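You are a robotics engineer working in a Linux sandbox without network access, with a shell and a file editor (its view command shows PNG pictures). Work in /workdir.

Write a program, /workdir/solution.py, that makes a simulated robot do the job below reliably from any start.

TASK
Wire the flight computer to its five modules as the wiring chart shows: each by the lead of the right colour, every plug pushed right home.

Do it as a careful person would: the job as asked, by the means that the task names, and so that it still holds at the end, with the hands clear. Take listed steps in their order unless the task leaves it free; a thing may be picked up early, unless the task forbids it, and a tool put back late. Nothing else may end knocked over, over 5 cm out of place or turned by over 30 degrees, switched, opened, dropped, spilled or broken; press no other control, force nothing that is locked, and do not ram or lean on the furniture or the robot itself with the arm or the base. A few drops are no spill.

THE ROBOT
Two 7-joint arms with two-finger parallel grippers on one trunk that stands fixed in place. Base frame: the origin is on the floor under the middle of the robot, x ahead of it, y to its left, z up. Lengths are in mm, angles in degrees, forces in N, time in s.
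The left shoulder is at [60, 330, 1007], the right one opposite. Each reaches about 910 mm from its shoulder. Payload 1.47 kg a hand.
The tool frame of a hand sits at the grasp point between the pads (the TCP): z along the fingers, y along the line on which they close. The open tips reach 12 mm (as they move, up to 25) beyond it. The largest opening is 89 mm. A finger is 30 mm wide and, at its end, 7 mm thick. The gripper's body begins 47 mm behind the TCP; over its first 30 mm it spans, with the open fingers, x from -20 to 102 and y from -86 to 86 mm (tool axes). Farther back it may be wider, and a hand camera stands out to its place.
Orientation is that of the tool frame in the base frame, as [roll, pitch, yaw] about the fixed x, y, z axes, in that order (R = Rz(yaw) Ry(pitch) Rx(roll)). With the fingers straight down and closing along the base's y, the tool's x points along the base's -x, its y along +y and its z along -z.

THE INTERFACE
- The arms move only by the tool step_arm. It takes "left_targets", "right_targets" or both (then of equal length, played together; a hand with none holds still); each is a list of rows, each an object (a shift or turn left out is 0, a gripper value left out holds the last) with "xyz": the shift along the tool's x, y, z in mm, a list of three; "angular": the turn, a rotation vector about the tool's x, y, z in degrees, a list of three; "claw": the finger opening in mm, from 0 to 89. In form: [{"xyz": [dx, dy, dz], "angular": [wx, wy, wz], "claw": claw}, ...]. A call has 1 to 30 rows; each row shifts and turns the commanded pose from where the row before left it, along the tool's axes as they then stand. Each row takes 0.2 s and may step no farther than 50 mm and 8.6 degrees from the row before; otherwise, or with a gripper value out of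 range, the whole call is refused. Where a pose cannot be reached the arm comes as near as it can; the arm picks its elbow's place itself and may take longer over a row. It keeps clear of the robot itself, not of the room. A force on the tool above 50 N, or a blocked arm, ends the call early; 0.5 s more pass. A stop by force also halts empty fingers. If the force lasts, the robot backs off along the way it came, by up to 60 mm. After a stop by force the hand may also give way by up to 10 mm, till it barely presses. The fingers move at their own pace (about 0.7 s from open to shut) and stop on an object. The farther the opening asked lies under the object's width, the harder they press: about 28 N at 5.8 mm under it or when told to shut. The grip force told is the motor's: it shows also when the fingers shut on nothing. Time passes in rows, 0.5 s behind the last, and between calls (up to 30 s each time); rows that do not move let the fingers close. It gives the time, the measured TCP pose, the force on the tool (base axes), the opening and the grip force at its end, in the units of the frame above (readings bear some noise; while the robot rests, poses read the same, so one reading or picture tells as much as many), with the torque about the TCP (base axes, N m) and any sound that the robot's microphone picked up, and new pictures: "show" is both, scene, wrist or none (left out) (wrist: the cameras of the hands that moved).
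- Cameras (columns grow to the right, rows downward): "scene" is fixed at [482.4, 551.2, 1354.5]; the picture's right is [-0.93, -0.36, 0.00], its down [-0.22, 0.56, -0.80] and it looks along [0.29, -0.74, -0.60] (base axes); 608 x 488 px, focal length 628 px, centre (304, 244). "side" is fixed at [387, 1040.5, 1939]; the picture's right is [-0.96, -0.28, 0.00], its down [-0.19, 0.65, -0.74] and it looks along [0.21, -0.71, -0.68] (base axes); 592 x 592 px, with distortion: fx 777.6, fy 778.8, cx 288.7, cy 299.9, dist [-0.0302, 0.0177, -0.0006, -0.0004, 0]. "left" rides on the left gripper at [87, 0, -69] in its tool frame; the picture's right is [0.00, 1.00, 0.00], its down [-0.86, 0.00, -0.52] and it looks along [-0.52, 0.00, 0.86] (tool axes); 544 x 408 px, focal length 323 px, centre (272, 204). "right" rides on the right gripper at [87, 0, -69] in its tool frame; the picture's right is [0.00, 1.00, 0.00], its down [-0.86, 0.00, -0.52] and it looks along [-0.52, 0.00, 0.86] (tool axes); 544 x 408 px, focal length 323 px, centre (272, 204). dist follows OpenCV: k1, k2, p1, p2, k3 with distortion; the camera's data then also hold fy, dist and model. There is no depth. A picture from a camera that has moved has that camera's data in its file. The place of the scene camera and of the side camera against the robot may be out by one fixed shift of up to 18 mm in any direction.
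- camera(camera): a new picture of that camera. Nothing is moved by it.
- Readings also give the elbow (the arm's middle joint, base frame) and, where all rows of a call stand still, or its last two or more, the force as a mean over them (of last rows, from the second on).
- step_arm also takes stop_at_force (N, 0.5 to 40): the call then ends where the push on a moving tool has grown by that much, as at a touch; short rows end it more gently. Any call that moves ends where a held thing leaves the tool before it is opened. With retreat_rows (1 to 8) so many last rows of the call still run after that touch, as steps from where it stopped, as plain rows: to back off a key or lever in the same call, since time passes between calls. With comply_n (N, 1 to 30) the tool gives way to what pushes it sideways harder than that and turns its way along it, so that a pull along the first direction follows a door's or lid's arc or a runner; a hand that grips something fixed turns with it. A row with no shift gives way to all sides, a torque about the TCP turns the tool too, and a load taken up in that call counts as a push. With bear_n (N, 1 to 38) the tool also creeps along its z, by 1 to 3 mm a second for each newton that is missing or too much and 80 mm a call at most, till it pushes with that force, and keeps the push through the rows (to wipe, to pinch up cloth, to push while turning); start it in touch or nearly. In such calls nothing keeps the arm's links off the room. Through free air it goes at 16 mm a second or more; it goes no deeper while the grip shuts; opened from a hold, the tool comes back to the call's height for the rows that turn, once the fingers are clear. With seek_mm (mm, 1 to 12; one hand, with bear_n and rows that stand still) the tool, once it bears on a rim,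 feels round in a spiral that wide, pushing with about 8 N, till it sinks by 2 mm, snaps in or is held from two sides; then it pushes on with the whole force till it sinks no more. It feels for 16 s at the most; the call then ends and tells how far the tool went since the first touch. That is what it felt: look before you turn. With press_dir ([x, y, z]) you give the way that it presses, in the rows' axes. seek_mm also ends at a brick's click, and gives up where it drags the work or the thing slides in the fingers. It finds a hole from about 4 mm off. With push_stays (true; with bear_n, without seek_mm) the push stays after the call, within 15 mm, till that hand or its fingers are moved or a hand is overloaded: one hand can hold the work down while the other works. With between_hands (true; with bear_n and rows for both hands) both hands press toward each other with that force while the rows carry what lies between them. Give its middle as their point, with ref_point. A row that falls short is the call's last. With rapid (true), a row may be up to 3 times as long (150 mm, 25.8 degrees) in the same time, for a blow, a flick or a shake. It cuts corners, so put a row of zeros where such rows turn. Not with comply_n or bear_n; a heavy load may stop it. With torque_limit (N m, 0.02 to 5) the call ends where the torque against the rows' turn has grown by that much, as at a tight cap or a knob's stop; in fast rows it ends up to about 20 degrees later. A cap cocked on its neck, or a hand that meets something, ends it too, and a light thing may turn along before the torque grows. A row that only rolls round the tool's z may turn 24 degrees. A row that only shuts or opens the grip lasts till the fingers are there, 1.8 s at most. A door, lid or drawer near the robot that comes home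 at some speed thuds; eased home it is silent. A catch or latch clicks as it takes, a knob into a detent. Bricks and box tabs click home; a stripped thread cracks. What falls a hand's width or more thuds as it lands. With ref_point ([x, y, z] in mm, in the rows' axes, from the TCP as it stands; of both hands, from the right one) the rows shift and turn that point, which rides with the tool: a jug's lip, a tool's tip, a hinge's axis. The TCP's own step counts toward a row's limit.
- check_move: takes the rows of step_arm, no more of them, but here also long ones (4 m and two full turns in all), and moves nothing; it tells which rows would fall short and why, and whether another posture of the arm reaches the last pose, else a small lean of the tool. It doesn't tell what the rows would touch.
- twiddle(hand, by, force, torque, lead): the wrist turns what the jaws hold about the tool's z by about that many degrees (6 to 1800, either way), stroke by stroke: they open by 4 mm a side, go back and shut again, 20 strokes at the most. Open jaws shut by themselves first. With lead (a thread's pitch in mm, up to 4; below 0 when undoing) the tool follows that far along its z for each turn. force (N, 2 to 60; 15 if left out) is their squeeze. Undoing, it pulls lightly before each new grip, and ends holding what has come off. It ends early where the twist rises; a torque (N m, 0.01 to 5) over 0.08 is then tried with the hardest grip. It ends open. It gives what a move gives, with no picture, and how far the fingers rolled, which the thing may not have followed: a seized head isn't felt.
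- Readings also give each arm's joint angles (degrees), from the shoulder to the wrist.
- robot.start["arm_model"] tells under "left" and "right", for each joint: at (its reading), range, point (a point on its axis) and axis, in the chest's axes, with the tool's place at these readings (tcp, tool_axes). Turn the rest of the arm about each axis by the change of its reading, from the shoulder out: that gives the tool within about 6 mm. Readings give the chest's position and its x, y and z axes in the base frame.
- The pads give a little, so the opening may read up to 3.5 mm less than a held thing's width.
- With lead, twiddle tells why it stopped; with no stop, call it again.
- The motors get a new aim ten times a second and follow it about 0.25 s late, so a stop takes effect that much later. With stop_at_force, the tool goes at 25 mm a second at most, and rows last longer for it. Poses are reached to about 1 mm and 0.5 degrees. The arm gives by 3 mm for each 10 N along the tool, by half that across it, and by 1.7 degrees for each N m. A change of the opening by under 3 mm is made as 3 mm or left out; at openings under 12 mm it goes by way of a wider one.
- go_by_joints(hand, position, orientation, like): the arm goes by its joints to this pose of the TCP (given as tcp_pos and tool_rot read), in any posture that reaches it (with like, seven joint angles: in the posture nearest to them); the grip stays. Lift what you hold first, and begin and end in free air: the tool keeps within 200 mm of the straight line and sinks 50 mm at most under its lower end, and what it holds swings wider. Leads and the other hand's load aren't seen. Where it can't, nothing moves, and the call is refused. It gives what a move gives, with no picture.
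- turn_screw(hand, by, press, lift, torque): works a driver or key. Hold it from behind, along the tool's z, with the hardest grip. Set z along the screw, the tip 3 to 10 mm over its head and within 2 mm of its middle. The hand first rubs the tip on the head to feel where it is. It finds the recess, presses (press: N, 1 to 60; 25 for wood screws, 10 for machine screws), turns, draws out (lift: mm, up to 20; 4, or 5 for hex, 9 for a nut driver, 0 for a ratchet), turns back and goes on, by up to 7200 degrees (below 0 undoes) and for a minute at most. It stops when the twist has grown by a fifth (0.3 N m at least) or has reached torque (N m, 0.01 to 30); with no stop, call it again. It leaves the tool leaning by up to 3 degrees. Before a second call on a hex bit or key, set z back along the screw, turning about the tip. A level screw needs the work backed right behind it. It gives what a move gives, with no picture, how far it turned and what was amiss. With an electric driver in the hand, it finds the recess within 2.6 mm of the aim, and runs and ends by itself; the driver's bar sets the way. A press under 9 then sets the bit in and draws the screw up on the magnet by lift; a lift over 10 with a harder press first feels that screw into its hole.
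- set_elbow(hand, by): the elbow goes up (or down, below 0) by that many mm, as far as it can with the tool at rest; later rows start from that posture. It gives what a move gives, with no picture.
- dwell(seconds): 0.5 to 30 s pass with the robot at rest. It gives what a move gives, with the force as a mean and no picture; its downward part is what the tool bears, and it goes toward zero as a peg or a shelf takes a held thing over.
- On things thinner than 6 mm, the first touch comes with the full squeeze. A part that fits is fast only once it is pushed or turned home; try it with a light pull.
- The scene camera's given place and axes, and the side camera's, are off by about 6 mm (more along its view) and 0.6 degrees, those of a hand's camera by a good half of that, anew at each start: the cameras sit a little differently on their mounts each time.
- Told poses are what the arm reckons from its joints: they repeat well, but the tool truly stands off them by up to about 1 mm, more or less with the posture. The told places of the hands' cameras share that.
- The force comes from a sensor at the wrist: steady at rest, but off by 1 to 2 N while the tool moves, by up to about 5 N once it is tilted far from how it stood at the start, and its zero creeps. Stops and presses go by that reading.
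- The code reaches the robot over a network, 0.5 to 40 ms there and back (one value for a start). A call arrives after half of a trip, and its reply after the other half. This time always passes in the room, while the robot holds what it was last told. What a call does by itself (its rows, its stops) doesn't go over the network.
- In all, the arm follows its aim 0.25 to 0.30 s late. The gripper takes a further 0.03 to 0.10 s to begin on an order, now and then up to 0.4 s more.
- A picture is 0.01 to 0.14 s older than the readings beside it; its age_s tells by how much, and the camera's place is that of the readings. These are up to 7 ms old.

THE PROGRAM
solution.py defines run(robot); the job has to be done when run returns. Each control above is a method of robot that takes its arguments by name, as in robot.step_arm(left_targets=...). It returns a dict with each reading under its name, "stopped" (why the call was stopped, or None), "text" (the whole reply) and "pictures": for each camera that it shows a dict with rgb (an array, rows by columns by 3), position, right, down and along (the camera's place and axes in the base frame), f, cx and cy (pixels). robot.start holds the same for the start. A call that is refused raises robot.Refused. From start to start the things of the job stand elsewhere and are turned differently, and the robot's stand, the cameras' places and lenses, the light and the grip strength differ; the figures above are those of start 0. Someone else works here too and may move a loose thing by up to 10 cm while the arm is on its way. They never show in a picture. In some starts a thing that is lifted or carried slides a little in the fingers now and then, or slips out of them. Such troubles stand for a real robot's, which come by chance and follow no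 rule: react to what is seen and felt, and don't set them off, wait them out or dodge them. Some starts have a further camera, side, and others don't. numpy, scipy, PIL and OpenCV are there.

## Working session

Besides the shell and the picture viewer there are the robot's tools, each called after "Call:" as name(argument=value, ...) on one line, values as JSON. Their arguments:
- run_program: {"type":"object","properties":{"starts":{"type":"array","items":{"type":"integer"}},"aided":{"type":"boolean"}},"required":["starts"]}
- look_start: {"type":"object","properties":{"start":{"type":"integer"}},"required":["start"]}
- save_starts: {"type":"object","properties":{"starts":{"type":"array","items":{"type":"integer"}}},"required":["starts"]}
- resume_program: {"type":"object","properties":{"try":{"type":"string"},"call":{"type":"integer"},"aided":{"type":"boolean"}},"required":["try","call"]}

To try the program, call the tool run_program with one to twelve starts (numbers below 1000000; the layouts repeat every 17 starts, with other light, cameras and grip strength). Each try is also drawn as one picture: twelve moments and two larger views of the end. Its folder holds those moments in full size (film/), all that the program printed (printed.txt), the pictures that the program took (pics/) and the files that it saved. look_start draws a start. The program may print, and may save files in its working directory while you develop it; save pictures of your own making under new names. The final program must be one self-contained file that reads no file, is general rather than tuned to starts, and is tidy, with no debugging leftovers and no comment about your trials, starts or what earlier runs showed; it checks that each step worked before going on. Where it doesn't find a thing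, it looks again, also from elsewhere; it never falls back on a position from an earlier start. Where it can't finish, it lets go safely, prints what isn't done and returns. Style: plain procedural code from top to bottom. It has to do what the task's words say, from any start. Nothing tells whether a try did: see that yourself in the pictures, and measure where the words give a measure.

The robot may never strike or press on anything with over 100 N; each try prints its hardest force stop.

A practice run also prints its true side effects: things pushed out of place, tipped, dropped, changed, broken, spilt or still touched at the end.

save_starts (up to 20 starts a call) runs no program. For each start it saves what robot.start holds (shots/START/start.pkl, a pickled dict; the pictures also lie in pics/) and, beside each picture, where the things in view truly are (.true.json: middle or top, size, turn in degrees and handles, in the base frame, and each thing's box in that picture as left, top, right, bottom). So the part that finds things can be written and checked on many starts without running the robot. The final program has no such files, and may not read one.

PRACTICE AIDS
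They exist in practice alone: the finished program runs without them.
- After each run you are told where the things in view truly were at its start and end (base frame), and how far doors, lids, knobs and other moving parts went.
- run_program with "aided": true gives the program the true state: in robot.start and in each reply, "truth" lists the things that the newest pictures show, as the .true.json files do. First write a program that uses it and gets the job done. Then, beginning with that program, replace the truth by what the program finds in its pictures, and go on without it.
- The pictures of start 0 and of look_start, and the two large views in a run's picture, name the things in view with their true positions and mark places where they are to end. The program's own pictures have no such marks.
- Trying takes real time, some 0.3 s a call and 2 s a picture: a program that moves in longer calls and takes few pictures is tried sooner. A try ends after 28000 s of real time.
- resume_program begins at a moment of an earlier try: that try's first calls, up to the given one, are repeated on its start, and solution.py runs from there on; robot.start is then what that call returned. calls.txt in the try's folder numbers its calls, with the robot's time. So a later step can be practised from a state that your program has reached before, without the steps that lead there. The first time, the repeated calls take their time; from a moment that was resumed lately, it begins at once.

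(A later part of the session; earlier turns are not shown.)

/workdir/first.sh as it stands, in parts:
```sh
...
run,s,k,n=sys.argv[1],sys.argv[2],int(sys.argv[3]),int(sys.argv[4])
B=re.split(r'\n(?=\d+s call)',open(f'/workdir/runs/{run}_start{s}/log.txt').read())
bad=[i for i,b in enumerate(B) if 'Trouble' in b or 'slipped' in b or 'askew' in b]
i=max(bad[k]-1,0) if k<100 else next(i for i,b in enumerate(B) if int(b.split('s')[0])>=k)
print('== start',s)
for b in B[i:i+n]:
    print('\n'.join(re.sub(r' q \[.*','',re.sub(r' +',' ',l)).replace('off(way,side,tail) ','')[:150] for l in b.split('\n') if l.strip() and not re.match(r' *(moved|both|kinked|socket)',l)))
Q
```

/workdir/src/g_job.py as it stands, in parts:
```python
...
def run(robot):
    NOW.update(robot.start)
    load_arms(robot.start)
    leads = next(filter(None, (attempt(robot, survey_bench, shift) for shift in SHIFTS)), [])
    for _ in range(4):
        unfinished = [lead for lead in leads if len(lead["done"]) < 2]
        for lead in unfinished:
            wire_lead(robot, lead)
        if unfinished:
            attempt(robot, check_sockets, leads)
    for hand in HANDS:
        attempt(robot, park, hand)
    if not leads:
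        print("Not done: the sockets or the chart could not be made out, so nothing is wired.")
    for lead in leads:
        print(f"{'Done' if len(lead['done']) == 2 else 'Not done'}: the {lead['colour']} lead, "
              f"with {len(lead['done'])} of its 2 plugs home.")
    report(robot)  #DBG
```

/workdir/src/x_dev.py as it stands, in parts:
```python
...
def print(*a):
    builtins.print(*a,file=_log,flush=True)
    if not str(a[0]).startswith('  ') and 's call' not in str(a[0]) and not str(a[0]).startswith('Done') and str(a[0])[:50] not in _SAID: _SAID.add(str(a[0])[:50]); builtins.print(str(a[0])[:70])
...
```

```bash
cd /workdir; cat src/c_see.py src/e_plug.py
```

```text
# ---------------------------------------------------------------- the hand cameras

# The outline of one open finger in the tool frame, as seen from the camera.
FINGER_EDGES = np.array([
    [[15, 53.3, -22], [15, 53.3, -9]], [[15, 52.3, -3], [15, 52.3, 10]], [[15, 51, 11.5], [15, 47.5, 11.5]],
    [[10, 44.4, 11], [-10, 44.4, 11]], [[-14, 44.4, 7], [-14, 44.4, -22]]])
MOUNTS = {hand: np.zeros(4) for hand in HANDS}      # each camera's shift on its mount, and its roll


def snapshot(robot, hand):
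    call(robot, "dwell", seconds=0.5)       # a picture is older than the readings beside it
    picture = call(robot, "camera", camera=hand)["pictures"][hand]
    return dict(picture, hand=hand, tool=pose(hand), opening=opening(hand))


def project(view, points):
    """Picture positions of points, as column + 1j * row."""
    (tcp, R), mount = view["tool"], MOUNTS[view["hand"]]
    d = np.asarray(points, float) - tcp - R @ (CAMERA + mount[:3])
    spot = (d @ view["right"] + 1j * (d @ view["down"])) / np.maximum(d @ view["along"], 1)
    return spot * view["f"] * np.exp(-1j * np.radians(mount[3])) + view["cx"] + 1j * view["cy"]


def sight_line(view, spot):
    """The camera's place, and the direction in which it sees a picture position."""
    (tcp, R), mount = view["tool"], MOUNTS[view["hand"]]
    w = (spot - view["cx"] - 1j * view["cy"]) * np.exp(1j * np.radians(mount[3])) / view["f"]
    way = view["along"] + np.multiply.outer(w.real, view["right"]) + np.multiply.outer(w.imag, view["down"])
    return tcp + R @ (CAMERA + mount[:3]), unit(way)


def at_height(view, spot, z):
    eye, way = sight_line(view, spot)
    return eye + way * (z - eye[2]) / np.minimum(way[..., 2:], -1e-3)


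def crossing(lines):
    """The point nearest to all sight lines, and how far it lies off the farthest of them."""
    across = [np.eye(3) - np.outer(way, way) for _, way in lines]
    point = np.linalg.lstsq(sum(across), sum(M @ eye for M, (eye, _) in zip(across, lines)), rcond=None)[0]
    return point, max(np.linalg.norm(M @ (point - eye)) for M, (eye, _) in zip(across, lines))


def sample(image, spots):
    return ndimage.map_coordinates(image, [spots.imag, spots.real], order=1, mode="nearest")


def calibrate(views):
    """Find how a camera sits on its mount from the outline of its own open fingers."""
    grey = np.mean([np.sqrt(np.minimum(view["rgb"].max(2), 130).astype(np.float32)) for view in views], 0)
    edges = np.concatenate([FINGER_EDGES, FINGER_EDGES[:, ::-1] * (1, -1, 1)])
    points = np.linspace(edges[:, 0], edges[:, 1], 10, axis=1) - CAMERA
    axes, view = turn(Y, -CAMERA_TILT) @ np.column_stack([Y, -X, Z]), views[0]

    def contrast(mounts, image, gap):
        d = (points - mounts[:, None, None, :3]) @ axes
        spots = (d[..., 0] + 1j * d[..., 1]) / d[..., 2] * np.exp(-1j * np.radians(mounts[:, 3, None, None]))
        spots = spots * view["f"] + view["cx"] + 1j * view["cy"]
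        out = 1j * gap * np.exp(1j * np.angle(spots[..., -1:] - spots[..., :1]))
        return (sample(image, spots + out) - sample(image, spots - out)).mean((1, 2))

    rough, fine = (cv2.GaussianBlur(grey, (0, 0), blur) for blur in (2.2, 0.8))
    mount, _ = search(lambda m: contrast(m, rough, 3), np.zeros(4), (3.5, 3.5, 3.5, 0.3), 6, 600)
    MOUNTS[view["hand"]], _ = search(lambda m: contrast(m, fine, 1), mount, (0.5, 0.5, 0.5, 0.2), 10, 100)


def unhidden(view):
    """The pixels that the hand's own fingers do not cover."""
    mask, (tcp, R), inner = np.ones(view["rgb"].shape[:2], np.uint8), view["tool"], view["opening"] / 2 - 1
    end = 13 + (FINGER_END - 11) * (1 - (view["opening"] / 89) ** 2)
    for side in (-1, 1):
        for outer, z0, z1 in ((13, -30, 0), (45, -60, -32)):
            corners = np.array(list(itertools.product((-16, 17), (inner, inner + outer), (end + z0, end + z1))))
            spots = project(view, tcp + corners * (1, side, 1) @ R.T)
            cv2.fillConvexPoly(mask, cv2.convexHull(np.int32(np.column_stack([spots.real, spots.imag]))), 0)
    return mask


def flatten(view, image, points):
    """The image as it shows on a grid of points."""
    spots = project(view, points).astype(np.complex64)
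    return cv2.remap(image, spots.real.copy(), spots.imag.copy(), cv2.INTER_LINEAR)


def plan_grid(xs, ys, z):
    return np.stack(np.broadcast_arrays(xs[:, None], ys, z), -1)


# ---------------------------------------------------------------- the plugs

# How far towards its full tint a pixel is that lies on the very edge of a plug.
EDGE_SHARE = {"white": 0.42, "yellow": 0.5, "green": 0.38, "blue": 0.45, "red": 0.38}
ROUNDING = np.array([0.8, 0.8, 2.2])        # by how much its rounded edges make a plug's body look smaller
TAIL_WIDTHS = [7, 6.5, 6, 5, 3.4, 3.4, 3.4, 3, 3, 3, 3, 2, 2]       # of sleeve and cord, every 3 mm behind the body


def box_corners(middle, size, axes=np.eye(3)):
    return middle + (np.array(list(itertools.product((-0.5, 0.5), repeat=3))) * size) @ axes.T


def paint(image, view, corners, value):
    """Fill the outline that a convex thing has in the picture."""
    if ((corners - sight_line(view, 0j)[0]) @ view["along"]).min() > 10:
        spots = project(view, corners)
        cv2.fillConvexPoly(image, cv2.convexHull(np.int32(np.column_stack([spots.real, spots.imag]).round())), value)


def on_bench_plane(view):
    """Per pixel: the x and y at which its sight line meets the plane of the bench top."""
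    if "plane" not in view:
        rows, columns = np.indices(view["rgb"].shape[:2])
        view["plane"] = np.moveaxis(at_height(view, columns + 1j * rows, BENCH["table"]), -1, 0)[:2]
    return view["plane"]


def colour_score(view, colour):
    """Per pixel: 1 where it shows this colour of lead, -1 where it does not, 0 where that cannot be told."""
    tone, tint = tones(view), np.float32(TINTS[colour])
    along, across = (tone[..., :2] @ axis / (tint @ tint) for axis in (tint, tint[::-1] * np.float32([1, -1])))
    score = np.clip((along - EDGE_SHARE[colour]) * 4, -1, 1)
    if colour == "white":
        foreign = (np.linalg.norm(tone[..., :2] - tint, axis=2) > 0.22) | (tone[..., 2] < -0.7)
    else:
        foreign = np.abs(across) > 0.15 + 0.3 * np.abs(along)
    score = np.where(foreign, np.minimum(score, -0.4), score)
    x, y = on_bench_plane(view)
    blind = np.uint8(np.where(x > BENCH["x"][1], colour == "white", (x < BENCH["x"][0]) | (y != np.clip(y, *BENCH["y"]))))
    for shade, middle, size in BENCH["boxes"]:
        if shade == colour or (colour == "white" and shade != "yellow"):
            paint(blind, view, box_corners(middle, size, BENCH["axes"]), 1)
    score[(blind > 0) & (score > -0.5) | (unhidden(view) == 0)] = 0
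    return np.float32(score)


def blurred(view, score, near, blur):
    """The score smoothed by that many mm at the distance of a point."""
    depth = max((near - sight_line(view, 0j)[0]) @ view["along"], 40)
    return cv2.GaussianBlur(score, (0, 0), blur * view["f"] / depth)


def outline_score(views, scores, lead, middles, axes, spacing):
    """The area in mm2 of the lead's colour, less that of others, that plugs in these poses cover in a picture."""
    size, total = np.array(lead["body"]) - ROUNDING, 0
    lines = [((np.arange(n) + 0.5) / n - 0.5) * length for length in size for n in [int(np.ceil(length / spacing))]]
    stubs = [((0, 0, 1.5 + 3 * i), 3 * width) for i, width in enumerate(TAIL_WIDTHS)]
    if lead["colour"] == "white":       # bare metal has the tint of white
        stubs += [((0, y, -z), 9) for y in (-4, 0, 4) for z in np.arange(1.5, lead["tip"], 3)]
    stub, stub_area = np.array([point for point, _ in stubs], float), np.array([area for _, area in stubs])
    for view, score in zip(views, scores):
        to_eye = np.einsum("nij,ni->nj", axes, unit(sight_line(view, 0j)[0] - middles))
        points, areas = [], []
        for k in range(3):
            face = np.array(list(itertools.product(*(lines[:k] + [[size[k] / 2]] + lines[k + 1:]))))
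            points.append(face * np.where(to_eye < 0, -1, 1)[:, None])
            areas.append(np.repeat(np.abs(to_eye[:, k, None]) * size.prod() / size[k] / len(face), len(face), 1))
        slope = np.hypot(to_eye[:, 0], to_eye[:, 1])[:, None]
        in_sight = np.clip((np.abs(stub[:, 2]) * slope - size[0] / 2 * np.abs(to_eye[:, 2:])) / 3 + 0.5, 0, 1)
        points.append(np.broadcast_to(stub + np.sign(stub) * size / 2 * Z, (len(axes), *stub.shape)))
        areas.append(stub_area * np.where(stub[:, 2] > 0, slope, np.abs(to_eye[:, :1])) * in_sight)
        spots = middles[:, None] + np.concatenate(points, 1) @ axes.transpose(0, 2, 1)
        total = total + (flatten(view, score, spots) * np.concatenate(areas, 1)).sum(1)
    return total / len(views)


def refine_plug(views, scores, lead, middle, axes, spread, blur, rounds=8, count=120):
    """Shift and turn a plug's body, by about spread (mm, tilt, roll), until it fits the pictures best."""
    smooth = [blurred(view, score, middle, blur) for view, score in zip(views, scores)]

    def moved(change):
        middles = middle + change[..., :3]
        turned = axes @ Rotation.from_rotvec(change[..., 3:], degrees=True).as_matrix()
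        lowest = middles[..., 2:] - np.abs(turned[..., 2, :]) @ (np.array(lead["body"])[:, None] / 2)
        return middles + np.maximum(BENCH["table"] - 0.5 - lowest, 0) * Z, turned

    def score(change):
        middles, turned = moved(change)
        plumb = 8 * np.exp((turned[:, 2, 2] - 1) / 0.008)       # in doubt, a plug that hangs is upright
        return outline_score(views, smooth, lead, middles, turned, 2.2 * blur) + plumb

    change, fit = search(score, np.zeros(6), np.repeat(spread, (3, 2, 1)), rounds, count)
    return *moved(change), fit


def likely_places(views, scores, xs, ys, zs):
    """Where something as thick as a plug shows in all the pictures, the clearest place first."""
    grid = np.array([plan_grid(xs, ys, z) for z in zs])
    seen = [flatten(view, blurred(view, score, grid[0].mean((0, 1)), 4), grid.reshape(-1, len(ys), 3))
            for view, score in zip(views, scores)]
    lift = grid[..., 2] - ground(grid[0])
    votes = np.sum(seen, 0).reshape(lift.shape) - np.where(lift < 3, 9, np.minimum(lift / 150, 0.5))
    peaks = np.nonzero((votes == ndimage.maximum_filter(votes, (15, 9, 9))) & (votes > 0.2))
    return grid[peaks][np.argsort(-votes[peaks])]


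def shown_share(views, scores, lead, middle, axes):
    """From 1 where the pictures show a plug in this pose down to -1 where they show none."""
    shown, told, whole = (outline_score(views, [part(score) for score in scores], lead, middle[None], axes[None], 2)[0]
                          for part in (np.copy, np.abs, np.ones_like))
    return shown / max(told, 0.6 * whole)


def rough_fit(views, scores, lead, near, turns):
    """Of plugs near this place that are turned in these ways, the one that fits the pictures best."""
    tries = [(near + shift * axes[:, 2], axes) for axes in turns for shift in (-6, 0, 6)]
    smooth = [blurred(view, score, near, 2) for view, score in zip(views, scores)]
    return tries[outline_score(views, smooth, lead, *map(np.array, zip(*tries)), 4).argmax()]


def fit_plug(views, scores, lead, near):
    """The pose of the plug that lies at this rough place."""
    tails = [turn(Z, yaw) @ turn(Y, -rise) @ X for rise in (-30, 0, 30, 60) for yaw in range(0, 360, 20)]
    middle, axes = rough_fit(views, scores, lead, near, [frame(Z, tail) for tail in tails])
    fits = [refine_plug(views, scores, lead, middle, axes @ flip, (3, 12, 25), 1.6, 6)
            for flip in (np.eye(3), turn(X, 180))]
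    middle, axes, _ = max(fits, key=lambda fit: fit[2])
    fits = [refine_plug(views, scores, lead, middle, axes @ turn(Z, roll), (0.8, 4, 12), 0.9)
            for roll in range(0, 90 if lead["kind"] == "round" else 180, 45)]
    return max(fits, key=lambda fit: fit[2])[:2]


def loose_plugs(views, lead, xs, ys):
    """The poses of the lead's plugs that the pictures show in this part of the bench, the surest first."""
    scores, found = [colour_score(view, lead["colour"]) for view in views], []
    for near in likely_places(views, scores, xs, ys, BENCH["table"] + np.arange(6, 100, 4))[:6]:
        plug = fit_plug(views, scores, lead, near)
        sureness = shown_share(views, scores, lead, *plug) - (plug[0][2] - BENCH["table"]) / 300
        if sureness > 0.42 and all(np.linalg.norm(plug[0] - middle) > 12 for _, (middle, _) in found):
            found.append((sureness, plug))
    return [plug for _, plug in sorted(found, key=lambda find: -find[0])[:2]]


def hanging_plug(views, lead, near, axes):
    """The pose of the plug that hangs near this point, and is likely to be turned like these axes."""
    scores, offsets = [colour_score(view, lead["colour"]) for view in views], np.arange(-90, 91, 3.0)
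    heights = near[2] + np.arange(-90, 140, 3.0)
    tilts = [turn(turn(Z, yaw) @ X, tilt) @ axes for tilt in (0, 20, 40) for yaw in range(0, 360, 30)]
    for place in likely_places(views, scores, near[0] + offsets, near[1] + offsets, heights)[:3]:
        middle, upright, _ = refine_plug(views, scores, lead, *rough_fit(views, scores, lead, place, tilts), (3, 6, 5), 1.6)
        fits = {roll: refine_plug(views, scores, lead, middle, upright @ turn(Z, roll), (0.8, 3, 10), 0.9)
                for roll in ((0, 45) if lead["kind"] == "round" else (0, 45, 90, -45))}
        plug = fits[max(fits, key=lambda roll: fits[roll][2] * (1.03 if roll == 0 else 1))][:2]
        if shown_share(views, scores, lead, *plug) > 0.55:
            return plug
    raise Trouble("no plug is seen hanging")


def cord_pieces(views, lead, anchors):
    """Straight pieces of the lead's cord a little way from these plugs, each as a pose with z leading away."""
    scores = [blurred(view, colour_score(view, lead["colour"]), anchors[0], 0.6) for view in views]
    rays, bends, heights = (part.ravel() for part in np.meshgrid(np.radians(np.arange(0, 360, 1.5)),
                                                                 np.radians(np.arange(-48, 49, 8)), (1.7, 4, 7)))
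    outward, along = (np.column_stack([np.cos(angle), np.sin(angle), 0 * angle]) for angle in (rays, rays + bends))
    pieces = []
    for anchor, distance in itertools.product(anchors, (45, 65, 85)):
        middles = (anchor + distance * outward) * (1, 1, 0) + np.outer(BENCH["table"] + heights, Z)
        line = middles[:, None] + np.arange(-15, 16, 3)[:, None] * along[:, None]
        on, left, right = (np.min([flatten(view, score, line + side * np.cross(Z, along)[:, None])
                                   for view, score in zip(views, scores)], 0).mean(1) for side in (0, 4.5, -4.5))
        best = (on - np.maximum(left, right)).argmax()
        if on[best] > 0.2:
            pieces.append((middles[best], frame(-Z, along[best])))
    return pieces


def clutter(views, points, colours=tuple(TINTS)):
    """At which of the points some picture shows a lead with one of these colours, and none shows that it is free."""
    for view in views:
        if colours not in view:
            view[colours] = cv2.dilate(np.max([colour_score(view, colour) for colour in colours], 0), np.ones((3, 3)))
    shown = np.array([flatten(view, view[colours], points) for view in views])
    return (shown.min(0) > -0.2) & (shown.max(0) > 0.3)
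```

```bash
cd /workdir; cat src/d_row.py; cat t41.py; cat pv.py
```

```text
# ---------------------------------------------------------------- colours

# log(red / green) and log(blue / green) of each colour, over those of the bench top.
TINTS = {"white": (-0.10, 0.18), "yellow": (0.07, -0.80), "green": (-0.83, -0.28),
         "blue": (-0.51, 0.78), "red": (1.00, 0.20)}
BENCH_TONE = {}     # the bench top's colour in each camera


def tones(view):
    """Per pixel: the two tints and the lightness, all against the bench top."""
    logs = np.log(cv2.GaussianBlur(view["rgb"].astype(np.float32), (0, 0), 0.5) + 6)
    mix = np.float32([[1, 0, 1 / 3], [-1, -1, 1 / 3], [0, 1, 1 / 3]])
    return logs @ mix - BENCH_TONE.get(view["hand"], 0)


def learn_bench_tone(view):
    grid = plan_grid(np.arange(640.0, 860, 4), np.arange(-400.0, 100, 4), BENCH_HEIGHT)
    seen = flatten(view, unhidden(view), grid) > 0
    BENCH_TONE[view["hand"]] = np.median(flatten(view, tones(view), grid)[seen], 0)


def colour_index(tone):
    """Which of the tints each tone is nearest to."""
    return np.linalg.norm(tone[..., None, :2] - np.float32(list(TINTS.values())), axis=-1).argmin(-1)


# ---------------------------------------------------------------- the sockets

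def socket_marks(view, xs, ys):
    """How much each place on the plane of the modules' tops looks like a mark on a plain surface."""
    grid = plan_grid(xs, ys, BENCH_HEIGHT + MODULE_HEIGHT)
    grey = cv2.GaussianBlur(flatten(view, np.log(view["rgb"].max(2) + np.float32(15)), grid), (0, 0), 0.8)
    edge = np.hypot(*np.gradient(grey))
    inner, gap, outer = (cv2.boxFilter(edge, -1, size, normalize=False) for size in ((11, 15), (17, 19), (35, 23)))
    marks = cv2.GaussianBlur((inner / 165) / ((outer - gap) / 482 + 0.004), (0, 0), 1.5)
    return marks * cv2.erode(flatten(view, unhidden(view), grid), np.ones((25, 37), np.uint8))


def rough_sockets(views):
    """The ten strongest marks that lie on one line across the bench, from left to right."""
    xs, ys = np.arange(480.0, 700), np.arange(-620.0, 400)
    marks = np.max([socket_marks(view, xs, ys) for view in views], 0)
    rows, columns = np.nonzero((marks == ndimage.maximum_filter(marks, (21, 61))) & (marks > 4))
    found = np.column_stack([xs[rows], ys[columns], np.full(len(rows), BENCH_HEIGHT + MODULE_HEIGHT)])
    strength, best = marks[rows, columns], []
    for a, b in itertools.combinations(found, 2):
        if abs(a[1] - b[1]) > 150:
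            near = np.nonzero(np.abs((found - a) @ unit(np.cross(b - a, Z))) < 6)[0]
            best = max(best, near[np.argsort(-strength[near])[:10]], key=lambda picks: strength[picks].sum())
    if len(best) < 10:
        raise Trouble("the ten sockets are not in sight")
    return sorted(found[best], key=lambda point: -point[1])


def socket_outline(mouth):
    """A filter that answers to the edge of a socket with this mouth, at 5 px a mm."""
    x, y = np.abs(np.mgrid[-45:46, -45:46] / 5)
    long, short = np.array(mouth) / 2
    outside = np.hypot(x, y) - long if long == short else np.maximum(x - long, y - short)
    edge = outside * np.exp(-(outside / 0.7) ** 2)
    return np.float32(np.where(edge > 0, edge / edge[edge > 0].sum(), -edge / edge[edge < 0].sum()))


def sight_socket(view, near, mouth):
    """The sight line to a socket with this mouth near a point, and how clearly it shows."""
    offsets = np.arange(-17, 17.1, 0.2)
    grid = plan_grid(near[0] + offsets, near[1] + offsets, near[2])
    if not flatten(view, unhidden(view), grid).all():
        return None, 0
    grey = flatten(view, view["rgb"].max(2) + np.float32(15), grid)
    answer = np.abs(cv2.matchTemplate(grey / grey.mean(), socket_outline(mouth), cv2.TM_CCORR))
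    row, column = np.unravel_index(answer.argmax(), answer.shape)
    return sight_line(view, project(view, grid[row + 45, column + 45])), answer.max()


def measure_sockets(rough, wide_views, close_views):
    """Each socket's kind, its place as either hand finds it, and the tone of the box that it is in."""
    sockets, heights = [], {hand: [] for hand in HANDS}
    for near in rough:
        views = [view for view in close_views if abs(view["tool"][0][1] - near[1]) < 115]
        sights = {mouth: [sight_socket(view, near, mouth) for view in views] for mouth in MOUTHS}
        mouth = max(MOUTHS, key=lambda mouth: sum(clear for _, clear in sights[mouth]))
        lines = {hand: [line for view, (line, clear) in zip(views, sights[mouth])
                        if clear > 0.07 and view["hand"] == hand] for hand in HANDS}
        if not any(lines.values()):
            raise Trouble(f"no socket shows near {np.round(near)}")
        for hand in HANDS:
            if len(lines[hand]) > 1 and crossing(lines[hand])[1] < 1.5:
                heights[hand].append(crossing(lines[hand])[0][2])
        view = min(wide_views, key=lambda view: abs(view["tool"][0][1] - near[1]))
        beside = plan_grid(near[0] + np.arange(-8.0, 9, 2), near[1] + np.array([-14.0, -11, 11, 14]), near[2])
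        tone = np.median(flatten(view, tones(view), beside), (0, 1))
        sockets.append({"kind": MOUTHS[mouth], "lines": lines, "tone": tone})
    if min(map(len, heights.values())) < 2:
        raise Trouble("the sockets' height is unclear")
    for socket in sockets:
        for hand, lines in socket.pop("lines").items():
            if lines:
                socket[hand] = np.median([eye + way * (np.median(heights[hand]) - eye[2]) / way[2]
                                          for eye, way in lines], 0)
        socket["at"] = np.mean([socket[hand] for hand in HANDS if hand in socket], 0)
    return sockets


def looks_empty(socket, before, after):
    """Whether two pictures from the same place show a socket just as it was before anything was plugged in."""
    offsets = np.arange(-10, 10.1, 0.5)
    grid = plan_grid(socket["at"][0] + offsets, socket["at"][1] + offsets, socket["at"][2])
    old, new = (flatten(view, np.log(view["rgb"] + np.float32(15)), grid) for view in (before, after))
    match = cv2.matchTemplate(new, old[4:-4, 4:-4], cv2.TM_CCOEFF_NORMED).max()
    print(f"   socket {socket['at']} seen {flatten(before, unhidden(before), grid).all()} match {match:.2f}")  #DBG
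    return flatten(before, unhidden(before), grid).all() and match > 0.82


def sort_sockets(sockets):
    """The computer's five sockets from left to right, and the modules' sockets by the module's colour."""
    first = min(range(6), key=lambda i: sockets[i]["at"][1] - sockets[i + 4]["at"][1])
    computer, modules = sockets[first:first + 5], {}
    grey = np.median([socket["tone"][2] for socket in computer])
    for socket in sockets[:first] + sockets[first + 5:]:
        colour = list(TINTS)[colour_index(socket["tone"])]
        modules["black" if colour == "white" and socket["tone"][2] < grey - 0.3 else colour] = socket
    if len(modules) < 5:
        raise Trouble("the five modules cannot be told apart")
    return computer, modules


# ---------------------------------------------------------------- the chart

def read_chart(view, module_colours):
    """The chart's rows from the top down: the colour of the lead, and that of the module it runs to."""
    ys, zs = np.mean(BENCH["row_y"]) + np.arange(300.0, -400, -1), BENCH["table"] + np.arange(400.0, 35, -1)
    grid = np.stack(np.broadcast_arrays(BENCH["wall"], ys, zs[:, None]), -1)
    tone, seen = flatten(view, tones(view), grid), flatten(view, unhidden(view), grid) > 0
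    coloured = seen & (np.linalg.norm(tone[..., :2] - TINTS["white"], axis=2) > 0.4)
    masks = {name: coloured & (colour_index(tone) == i) for i, name in enumerate(TINTS) if name != "white"}
    masks["black"] = seen & ~coloured & (tone[..., 2] < np.percentile(tone[seen][:, 2], 70) - 0.75)
    depth = ndimage.median_filter(coloured.sum(0), 25) / max(np.percentile(coloured.sum(0), 95), 1)
    columns = (np.abs(depth - 0.3) < 0.2, 5, TINTS), (depth > 0.6, 27, module_colours)
    found = [{}, {}]
    for heights, (column, thickness, names) in zip(found, columns):
        for name in set(names) - {"white"}:
            cover = ndimage.uniform_filter1d(masks[name][:, column].sum(1) / max(column.sum(), 1), thickness)
            if cover.max() < 0.4:
                raise Trouble(f"nothing {name} shows on the chart")
            heights[name] = cover.argmax()
    marks = sorted([*found[0].values(), *found[1].values()])
    rows = np.array([mark for mark, before in zip(marks, [-99] + marks) if mark - before > 16])
    leads, modules = ({np.abs(rows - mark).argmin(): name for name, mark in heights.items()} for heights in found)
    if len(rows) != 5 or len(leads) != 4 or len(modules) != 4:
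        raise Trouble("the chart's five rows are unclear")
    return [(leads.get(row, "white"), modules.get(row, "white")) for row in range(5)]


def note_bench(computer, modules):
    """Keep the measures of the bench, and the boxes that stand on it with their colours."""
    places = np.array(sorted((socket["at"] for socket in [*computer, *modules.values()]), key=lambda at: at[1]))
    ahead, (row_x, _, top) = unit(np.cross((places[-1] - places[0]) * (1, 1, 0), Z)), places.mean(0)
    BENCH.update(row_x=row_x, row_y=(places[0, 1], places[-1, 1]), top=top, table=top - MODULE_HEIGHT,
                 wall=row_x + BENCH_DEPTH, axes=frame(ahead, Z), boxes=[], spans=[],
                 x=(row_x - 85, row_x + 295), y=(places[0, 1] - 250, places[-1, 1] + 55))
    for shade, socket in [("grey", computer[2]), *modules.items()]:
        width = computer[0]["at"][1] - computer[4]["at"][1] + 44 if shade == "grey" else 54
        for length, height, inset in ((66, MODULE_HEIGHT + 1, 0), (96, 4, 16)):
            middle = socket["at"] - 6 * ahead + (height / 2 - MODULE_HEIGHT) * Z
            BENCH["boxes"].append((shade, middle, np.array([length, width - inset, height])))


def ground(points):
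    """The height of the bench, or of what stands fixed on it, under each point."""
    heights = np.full(points.shape[:-1], BENCH["table"])
    for _, middle, size in BENCH["boxes"]:
        inside = (np.abs((points - middle) @ BENCH["axes"]) < size / 2 + 2)[..., :2].all(-1)
        heights[inside] = np.maximum(heights[inside], middle[2] + size[2] / 2)
    return heights

exec(open('dev.py').read())
st=pickle.load(open('shots/0/start.pkl','rb')); load_arms(st); NOW.update(st)
v=loadv(glob.glob('runs/025_start8/p020_*.pkl')[0]); ctx(v); y0=BENCH['row_y']
for shift in (-50,100):
  BENCH['row_y']=(y0[0]+shift,y0[1]+shift)
  for name,helper,ym in (('red','right',145),('blue','right',70),('yellow','left',-240),('green','left',-390)):
    module=np.array([583,ym+shift,769.]); print(name,shift)
    for y in (230,260):
      out=f'   y {y}'
      for slope in (0,15,30,45):
        out+=f' | s{slope}:'
        for yaw in (55,75,95):
          middle,axes=held_out(helper,module+(70,SIDE[helper]*y,165),yaw,slope)
          a=grip_pose((middle,axes),(-19.5,0,20)); b=grip_pose((middle,axes@turn(Z,SIDE[helper]*90)),GRIPS['rear'])
          qa,ea=postures(helper,[a],PARKED); qb,eb=postures(OTHER[helper],[b],PARKED)
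          out+=f" {ea[0]:.0f}+{eb[0]:.0f}({arm_gap(helper,qa,qb)[0]:.0f})"
      print(out)
import sys
exec(open('/workdir/dev.py').read())
# pv.py run start i j k ... [ / run start ...]
ims=[]
for part in ' '.join(sys.argv[1:]).split('/'):
    run,s,*idx=part.split()
    for i in idx:
        v=loadv(glob.glob(f'runs/{run}_start{s}/p{int(i):03d}_*.pkl')[0]); im=v['rgb'].copy()
        cv2.putText(im,f"s{s} {i} {v['hand'][0]} c{v.get('call')}",(3,14),0,.5,(255,255,0),1,cv2.LINE_AA); ims.append(im)
save(ims,3 if len(ims)!=4 else 2)
```

```bash
cd /workdir; grep -h -B4 -A2 'taken' runs/025_start{14,8,10,3,13,5}/log.txt | grep -E 's call|taken|in (left|right)' | cut -c1-130 | sed 's/off(way,side,tail)//' | head -130
```

```text
172s call 129 pic 27 blue done 1 L None R front
   in right pic 27  [ 2.1  0.6 -0.9] tilt 52 wanted 50
   taken 12.0 12.0 F [1.2 1.  0. ]
   in left pic 28  [-0.1  0.6 -0.4] tilt 51 wanted 50
187s call 141 pic 29 blue done 1 L rear R None
292s call 218 pic 44 white done 1 L front R None
   in left pic 44  [ 2.3 -0.9 -2.3] tilt 51 wanted 50
   taken 9.9 16.8 F [ 0.1 -1.3  0.5]
   in right pic 45  [-1.1 -0.2 -1.6] tilt 50 wanted 50
307s call 229 pic 46 white done 1 L None R rear
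415s call 309 pic 61 yellow done 1 L front R None
   in left pic 61  [ 0.8 -0.4 -2.7] tilt 34 wanted 35
   taken 12.0 12.0 F [-0.5 -0.9  0.4]
   in right pic 62  [-1.2  0.1 -3.3] tilt 34 wanted 35
432s call 321 pic 63 yellow done 1 L None R rear
548s call 416 pic 83 red done 1 L None R front
   in right pic 83  [ 0.4  0.3 -3.5] tilt 47 wanted 50
   taken 13.2 12.0 F [-3.7  6.3 -2.5]
   in left pic 84  [ -9.4   2.4 -18.4] tilt 47 wanted 50
562s call 427 pic 85 red done 1 L carry R None
   in left pic 85  [ -9.5   2.1 -19.3] tilt 47 wanted 49
   taken 12.0 6.3 F [-4.6 -0.3  0.7]
   in right pic 86  [  0.1  -0.4 -16.6] tilt 45 wanted 50
580s call 440 pic 87 red done 1 L None R front
   in right pic 87  [  0.5  -0.3 -17.1] tilt 46 wanted 50
   taken 8.1 12.0 F [ 1.1 -0.5  0.2]
   in left pic 88  [ -0.5   2.2 -17.5] tilt 48 wanted 50
599s call 455 pic 89 red done 1 L carry R None
   in left pic 89  [ -0.2   1.6 -18.2] tilt 48 wanted 50
   taken 12.0 7.5 F [0.  0.1 0.6]
   in right pic 90  [  2.2   0.1 -16.7] tilt 48 wanted 51
616s call 467 pic 91 red done 1 L None R front
   in right pic 91  [  2.2   0.1 -16.7] tilt 48 wanted 51
   taken 7.5 12.0 F [ 1.   0.5 -0.7]
   in left pic 92  [ -1.2   1.9 -17.8] tilt 48 wanted 51
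633s call 480 pic 93 red done 1 L carry R None
   in left pic 93  [ -1.2   1.8 -17.9] tilt 48 wanted 51
   taken 12.0 7.5 F [-1.8  0.5  0.7]
   in right pic 94  [  1.5   0.4 -16.7] tilt 48 wanted 51
651s call 493 pic 95 red done 1 L None R front
   in right pic 95  [  1.6   0.6 -16.6] tilt 48 wanted 51
   taken 7.5 12.0 F [ 1.1 -0.1  0.3]
   in left pic 96  [ -0.4   1.8 -17.8] tilt 48 wanted 51
669s call 506 pic 97 red done 1 L carry R None
   in left pic 97  [ -0.4   1.8 -17.8] tilt 48 wanted 51
   taken 12.0 7.5 F [0.6 0.1 0.7]
   in right pic 98  [  1.6  -0.2 -17.5] tilt 49 wanted 52
688s call 520 pic 99 red done 1 L None R front
   in right pic 99  [  1.6  -0.2 -17.5] tilt 49 wanted 52
   taken 7.5 12.0 F [ 1.3 -0.2 -0.6]
   in left pic 100  [  0.    2.  -17.4] tilt 49 wanted 52
707s call 534 pic 101 red done 1 L carry R None
   in left pic 101  [  0.3   1.4 -18.2] tilt 49 wanted 52
   taken 12.0 7.5 F [1.7 0.1 0.5]
   in right pic 102  [  1.    0.  -17.6] tilt 49 wanted 52
727s call 548 pic 103 red done 1 L None R front
   in right pic 103  [  0.5  -0.  -18.2] tilt 49 wanted 52
   taken 7.5 12.0 F [ 0.2 -0.5  0.4]
   in left pic 104  [  0.5   1.3 -17.9] tilt 49 wanted 52
744s call 561 pic 105 red done 1 L carry R None
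   in left pic 105  [  0.2   2.  -18.5] tilt 49 wanted 52
   taken 12.0 7.5 F [0.6 0.2 0.5]
   in right pic 106  [  1.4  -0.7 -17.8] tilt 49 wanted 51
763s call 574 pic 107 red done 1 L None R front
   in right pic 107  [  2.7  -0.1 -17.7] tilt 49 wanted 51
   taken 7.5 12.0 F [1.1 0.1 0.2]
   in left pic 108  [  0.8   1.5 -18.2] tilt 49 wanted 51
782s call 588 pic 109 red done 1 L carry R None
   in left pic 109  [  0.8   1.4 -18.3] tilt 49 wanted 51
   taken 12.0 7.5 F [ 0.6 -0.2  0.7]
   in right pic 110  [  1.3   0.1 -18.1] tilt 49 wanted 51
800s call 602 pic 111 red done 1 L None R front
   in right pic 111  [  1.2   0.2 -18.1] tilt 49 wanted 51
   taken 7.5 12.0 F [ 0.7 -0.4 -0.4]
   in left pic 112  [ -0.5   1.4 -18.1] tilt 49 wanted 51
817s call 614 pic 113 red done 1 L carry R None
   in left pic 113  [ -0.5   1.3 -18.2] tilt 49 wanted 51
   taken 12.0 7.5 F [-0.4  0.4  0.7]
   in right pic 114  [  1.1   0.1 -18.2] tilt 49 wanted 51
834s call 626 pic 115 red done 1 L None R front
   in right pic 115  [  2.    0.2 -18.7] tilt 49 wanted 51
   taken 7.2 12.0 F [ 0.8 -0.6 -0.2]
   in left pic 116  [ -0.5   1.7 -19.4] tilt 49 wanted 51
850s call 638 pic 117 red done 1 L carry R None
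   in left pic 117  [ -0.9   1.9 -19. ] tilt 49 wanted 51
   taken 12.0 7.2 F [-0.1  0.3  0.4]
   in right pic 118  [  2.1  -0.3 -18.6] tilt 49 wanted 51
866s call 650 pic 119 red done 1 L None R front
   in right pic 119  [  2.1  -0.2 -18.6] tilt 49 wanted 51
   taken 7.2 12.0 F [ 1.1 -0.6  0.2]
   in left pic 120  [ -0.4   0.8 -19.2] tilt 49 wanted 52
883s call 662 pic 121 red done 1 L carry R None
   in left pic 121  [ -0.7   1.3 -18.6] tilt 49 wanted 52
   taken 12.0 7.2 F [-0.2 -0.1  0.4]
   in right pic 122  [  1.6   0.4 -18.9] tilt 49 wanted 51
900s call 674 pic 123 red done 1 L None R front
   in right pic 123  [  1.6   0.5 -18.9] tilt 49 wanted 51
   taken 7.2 12.0 F [1.6 0.1 0.1]
   in left pic 124  [  0.2   1.6 -19.7] tilt 49 wanted 51
917s call 687 pic 125 red done 1 L carry R None
   in left pic 125  [  0.2   1.6 -19.7] tilt 49 wanted 51
   taken 12.0 7.2 F [ 0.7 -0.5  0.6]
   in right pic 126  [  1.4   0.3 -19.3] tilt 50 wanted 51
933s call 699 pic 127 red done 1 L None R front
   in right pic 127  [  1.5   0.3 -19.2] tilt 50 wanted 51
   taken 7.2 12.0 F [ 0.8 -0.8  0.6]
   in left pic 128  [ -0.1   1.  -19.6] tilt 49 wanted 51
952s call 714 pic 129 red done 1 L carry R None
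   in left pic 129  [ -0.1   1.  -19.6] tilt 49 wanted 51
   taken 12.0 7.2 F [0.3 0.3 0.7]
   in right pic 130  [  1.   -0.2 -19.6] tilt 50 wanted 51
970s call 726 pic 131 red done 1 L None R front
   in right pic 131  [  1.1  -0.1 -19.4] tilt 50 wanted 51
   taken 7.2 12.0 F [ 0.7  0.  -0.4]
   in left pic 132  [  0.2   1.  -19.7] tilt 50 wanted 51
988s call 739 pic 133 red done 1 L carry R None
   in left pic 133  [  0.1   0.9 -19.7] tilt 50 wanted 51
   taken 12.0 7.2 F [0.5 0.  0.3]
   in right pic 134  [  0.7  -0.6 -19.2] tilt 50 wanted 51
1005s call 751 pic 135 red done 1 L None R front
   in right pic 135  [  0.8  -0.5 -19. ] tilt 50 wanted 51
   taken 7.2 12.0 F [ 0.6 -0.7  0.5]
   in left pic 136  [ -0.2   0.8 -20.2] tilt 50 wanted 51
1186s call 890 pic 160 green done 1 L front R None
   in left pic 160  [ 0.3 -0.6 -4.4] tilt 34 wanted 35
   taken 13.2 15.6 F [-0.7 -0.2  1.1]
   in right pic 161  [-0.4 -0.4 -4.2] tilt 34 wanted 35
1199s call 901 pic 162 green done 1 L None R rear
1249s call 935 pic 166 red done 0 L rear R None
   in left pic 166  [-1.8  0.6  1.7] tilt 50 wanted 50
```

```bash
cd /workdir; for s in 3 13; do grep -h -B1 -A1 'taken' runs/025_start$s/log.txt | grep -v '^--' | cut -c1-100 | sed 's/off(way,side,tail)//' | head -12; done; python pv.py 025 14 27 44 61 83 84 160
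```

```text
   in right pic 24  [ 0.7 -0.  -1.4] tilt 50 wanted 50
   taken 12.2 11.9 F [ 1.2 -0.2  0. ]
   in left pic 25  [ 0.6  0.9 -1.3] tilt 50 wanted 50
   !! 205 ['heard: pop']
   taken 11.2 16.8 F [ 0.7 -7.  -0.9]
   in right pic 42  [  2.6  -1.3 -16. ] tilt 43 wanted 50
   in left pic 64  [-0.1  0.5 -3.2] tilt 32 wanted 35
   taken 12.2 11.9 F [-0.9 -1.7  1.1]
   in right pic 65  [ 0.7 -0.2 -2.5] tilt 34 wanted 35
   in right pic 81  [ 0.8  0.4 -0.9] tilt 32 wanted 35
   taken 11.9 11.9 F [-4.   6.2 -3.5]
   in left pic 82  [ -3.1   0.  -13.9] tilt 35 wanted 35
   in right pic 29  [ 0.6 -0.4 -1.2] tilt 48 wanted 50
   taken 11.9 11.9 F [-1.7  1.5  1.1]
   in left pic 30  [ 0.4 -0.2  0. ] tilt 49 wanted 50
   in left pic 46  [ 0.3 -0.2 -0.3] tilt 51 wanted 50
   taken 9.9 17.2 F [0.6 1.8 1.8]
   in right pic 47  [-0.5  0.3 -0.9] tilt 51 wanted 50
   in left pic 64  [ 0.5 -0.3 -1.8] tilt 34 wanted 35
   taken 11.9 11.9 F [ 1.6 -0.1  1.5]
   in right pic 65  [-0.6 -0.7 -1.6] tilt 34 wanted 35
   in right pic 84  [ 0.5 -0.4 -2.2] tilt 33 wanted 35
   taken 12.5 11.9 F [-6.6  8.  -3. ]
   in left pic 85  [-14.1  -0.9 -14.9] tilt 40 wanted 35
```

View /workdir/v/a.png

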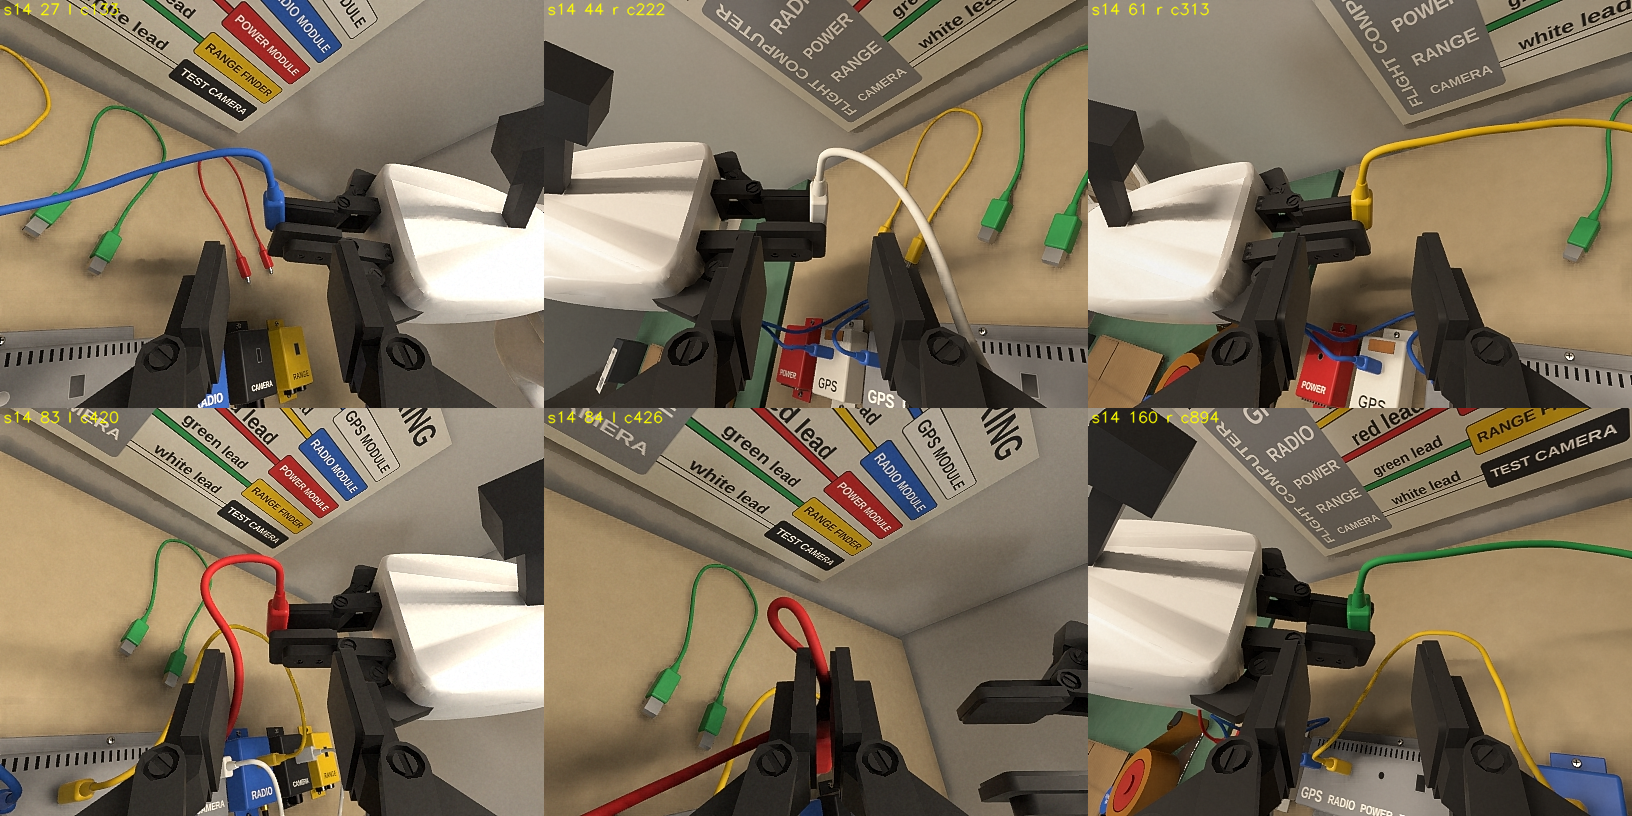

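```bash
cd /workdir; cat > steps.sh <<'E'
#!/bin/bash
# steps.sh run start [from [n]] : one line per step
python - "$@" <<'Q'
import sys,re
run,s=sys.argv[1:3]; t0=int(sys.argv[3]) if len(sys.argv)>3 else 0; n=int(sys.argv[4]) if len(sys.argv)>4 else 999
B=re.split(r'\n(?=\d+s call)','\n'+open(f'/workdir/runs/{run}_start{s}/log.txt').read())[1:]
out=[]
for b in B:
    m=re.match(r'(\d+)s call (\d+) pic (\d+) (\w+) done (\d) L (\w+) R (\w+)',b)
    if int(m[1])<t0: continue
    notes=[re.sub(r'the |Trouble: ','',l.strip())[:44] for l in b.split('\n') if l.startswith('Trouble') or 'slipped' in l or '!!' in l or 'Not done' in l]
    line=f"{m[4][0]}{m[5]} {m[6][0]}{m[7][0]}".replace('N','-')
    out.append((f"{m[1]}s c{m[2]} p{m[3]} " if notes else '')+line+(' '+'; '.join(notes)+'\n' if notes else ', '))
print('== start',s); print(''.join(out[:n]))
Q
E
chmod +x steps.sh; ./steps.sh 025 5 0 60; ./steps.sh 025 3 0 60; ./steps.sh 025 13 0 50
```

```text
== start 5
b0 --, b0 -f, b0 rf, b1 -f, b1 r-, w0 --, w0 f-, 234s c193 p39 w0 fr !! askew right rear 2.8; plug has shifted in right hand
w0 fc, w0 f-, 294s c241 p47 w0 fr !! push snap False went [  4.2   0.1 -12.3] ; plug did not snap in
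w0 fc, w0 f-, w0 fr, 386s c305 p58 w1 f- right hand missed lead
401s c315 p59 w1 f- right hand missed lead
420s c328 p60 w1 f- right hand missed lead
439s c341 p61 w1 f- right hand missed lead
w1 l-, 468s c359 p62 w1 -- !! 367 ['heard: pop']
w0 -r, 505s c384 p64 w0 f- right hand cannot reach [597. -70. 937.]
551s c419 p70 w0 f- right hand cannot reach [596. -69. 937.]
572s c435 p73 w0 f- right hand cannot reach [597. -70. 937.]
591s c451 p76 w0 f- right hand cannot reach [597. -70. 936.]
w0 f-, 624s c474 p79 w0 -- plug is no longer where it was
661s c502 p84 w0 -- !! askew left front 10.0
w0 c-, w0 --, 760s c571 p96 w0 f- no plug is seen hanging
785s c589 p99 w0 f- no plug is seen hanging
804s c605 p102 w0 f- no plug is seen hanging
824s c621 p105 w0 f- no plug is seen hanging
w0 f-, y0 --, y0 f-, 943s c713 p122 y0 fr !! push snap False went [ 0.4  0.4 -3.2] F [; plug did not snap in
y0 fc, 983s c728 p123 y0 f- no plug is seen hanging
1000s c743 p126 y0 f- no plug is seen hanging
1019s c759 p129 y0 f- no plug is seen hanging
y0 f-, 1056s c783 p132 y0 -- lead cannot be reached
1078s c802 p136 y0 -- lead cannot be reached
1101s c822 p140 y0 -- !! stopped 845 step_arm stopped in row 4 (ri
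y0 -c, 1156s c858 p145 y0 -- plug is no longer where it was
1198s c890 p150 y0 -- !! stopped 916 step_arm stopped in row 1 (le; there is no room for fingers
y0 --, y0 f-, y0 fr, y1 f-, y1 -r, r0 --, r0 -f, r0 rf, r1 -f, r1 r-, 1517s c1135 p195 g0 -- !! stopped 1158 step_arm stopped in row 4 (r

== start 3
b0 --, b0 -f, b0 rf, b1 -f, b1 r-, w0 --, w0 f-, w0 fr, 254s c198 p41 w1 f- !! 205 ['heard: pop']
273s c210 p43 w1 -r !! stopped 214 step_arm stopped in row 1 (ri; !! push snap True went [ 1.2 -0.8 -4.6] F [-
297s c224 p45 y0 -- !! stopped 252 step_arm stopped in row 4 (le
y0 c-, y0 --, y0 f-, 425s c320 p62 y0 fr !! push snap True went [ -0.2  -0.7 -22.1] F
y1 f-, y1 -r, r0 --, r0 -f, r0 rf, r1 -f, 588s c441 p83 r1 r- !! push snap False went [-0.2 -3.8 -5.7] F [; plug did not snap in
617s c452 p84 r1 c- !! 455 ['heard: pop']
r1 -f, 660s c479 p88 r1 r- !! push snap False went [  3.2  -0.5 -12.4] ; plug did not snap in
680s c490 p89 r1 c- !! 491 ['heard: pop']
700s c504 p91 r1 -f !! askew left rear 14.3
718s c517 p93 r1 c- !! 525 ['heard: thud']
737s c531 p95 r1 -f left hand missed lead
754s c542 p96 r1 -f !! 550 ['heard: thud']; !! askew left rear 5.6
r1 c-, 788s c568 p100 r1 -f left hand missed lead
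r1 -l, 821s c588 p101 r1 -- left hand missed lead
r0 --, r0 -f, 920s c669 p115 r0 rf !! stopped 673 step_arm stopped in row 1 (ri; !! push snap False went [  2.8  -0.2 -15.4] ; plug did not snap in; The red lead has slipped out of right hand.
951s c679 p116 r0 c- there is no place to lay lead down
958s c682 p116 r0 c- there is no place to lay lead down
958s c682 p116 r0 c- there is no place to lay lead down
958s c682 p116 r0 f- there is no place to lay lead down
958s c682 p116 r0 f- there is no place to lay lead down
r0 l-, r0 --, r0 c-, 1031s c727 p122 r0 -- !! stopped 751 step_arm stopped in row 4 (le
1067s c755 p127 r0 c- !! refused left [697.9  53.4 896. ] [ 23.  5
g0 --, g0 -c, g0 --, g0 f-, g0 fr, g1 f-, g1 -r, 1265s c900 p152 w1 -- !! 911 ['heard: pop']; !! 912 ['heard: pop']
1286s c912 p152 w0 -r right hand did not get to [ 645. -103.  948.
1288s c913 p152 w0 -r !! 914 ['heard: pop']; !! askew right rear 5.9; plug has shifted in right hand
1299s c920 p152 w0 -c there is no place to lay lead down
1299s c920 p152 w0 -c there is no place to lay lead down
1299s c920 p152 w0 -f there is no place to lay lead down

== start 13
b0 --, b0 -f, b0 rf, b1 -f, b1 r-, w0 --, w0 f-, w0 fr, w1 f-, w1 -r, y0 --, y0 f-, y0 fr, y1 f-, y1 -r, r0 --, r0 -f, r0 rf, 505s c409 p84 r1 -f !! askew left rear 6.9
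r1 c-, r1 -f, 561s c450 p90 r1 r- !! push snap False went [  7.5  -0.7 -39.9] ; plug did not snap in
590s c460 p91 r1 c- right hand missed lead
607s c471 p92 r1 c- right hand missed lead
621s c480 p93 r1 c- right hand missed lead
634s c490 p94 r1 l- !! stopped 492 step_arm stopped in row 5 (le; !! 497 ['heard: thud']
649s c497 p94 r1 -- !! 503 ['heard: pop']; left hand missed lead
669s c509 p94 r0 -- plug is no longer where it was
706s c538 p99 r0 -- lead cannot be reached
731s c559 p103 r0 -- lead cannot be reached
753s c580 p107 r0 -- lead cannot be reached
775s c601 p111 r0 -- plug is no longer where it was
g0 --, g0 -c, 864s c667 p122 g0 -- plug is no longer where it was
908s c699 p127 g0 -- lead cannot be reached
935s c721 p131 g0 -- !! stopped 747 step_arm stopped in row 4 (le
g0 c-, 986s c759 p136 g0 -- !! askew left front 13.2
g0 c-, 1040s c798 p142 g0 -- plug is no longer where it was
1077s c826 p147 g0 -- !! askew left front 13.2
g0 c-, 1130s c863 p153 g0 -- !! askew left front 20.5
g0 c-, 1180s c899 p159 g0 -- plug is no longer where it was
1218s c926 p164 g0 -- !! askew left front 16.5
g0 c-, g0 --, 1311s c993 p176 g0 f- plug is no longer where it was
```

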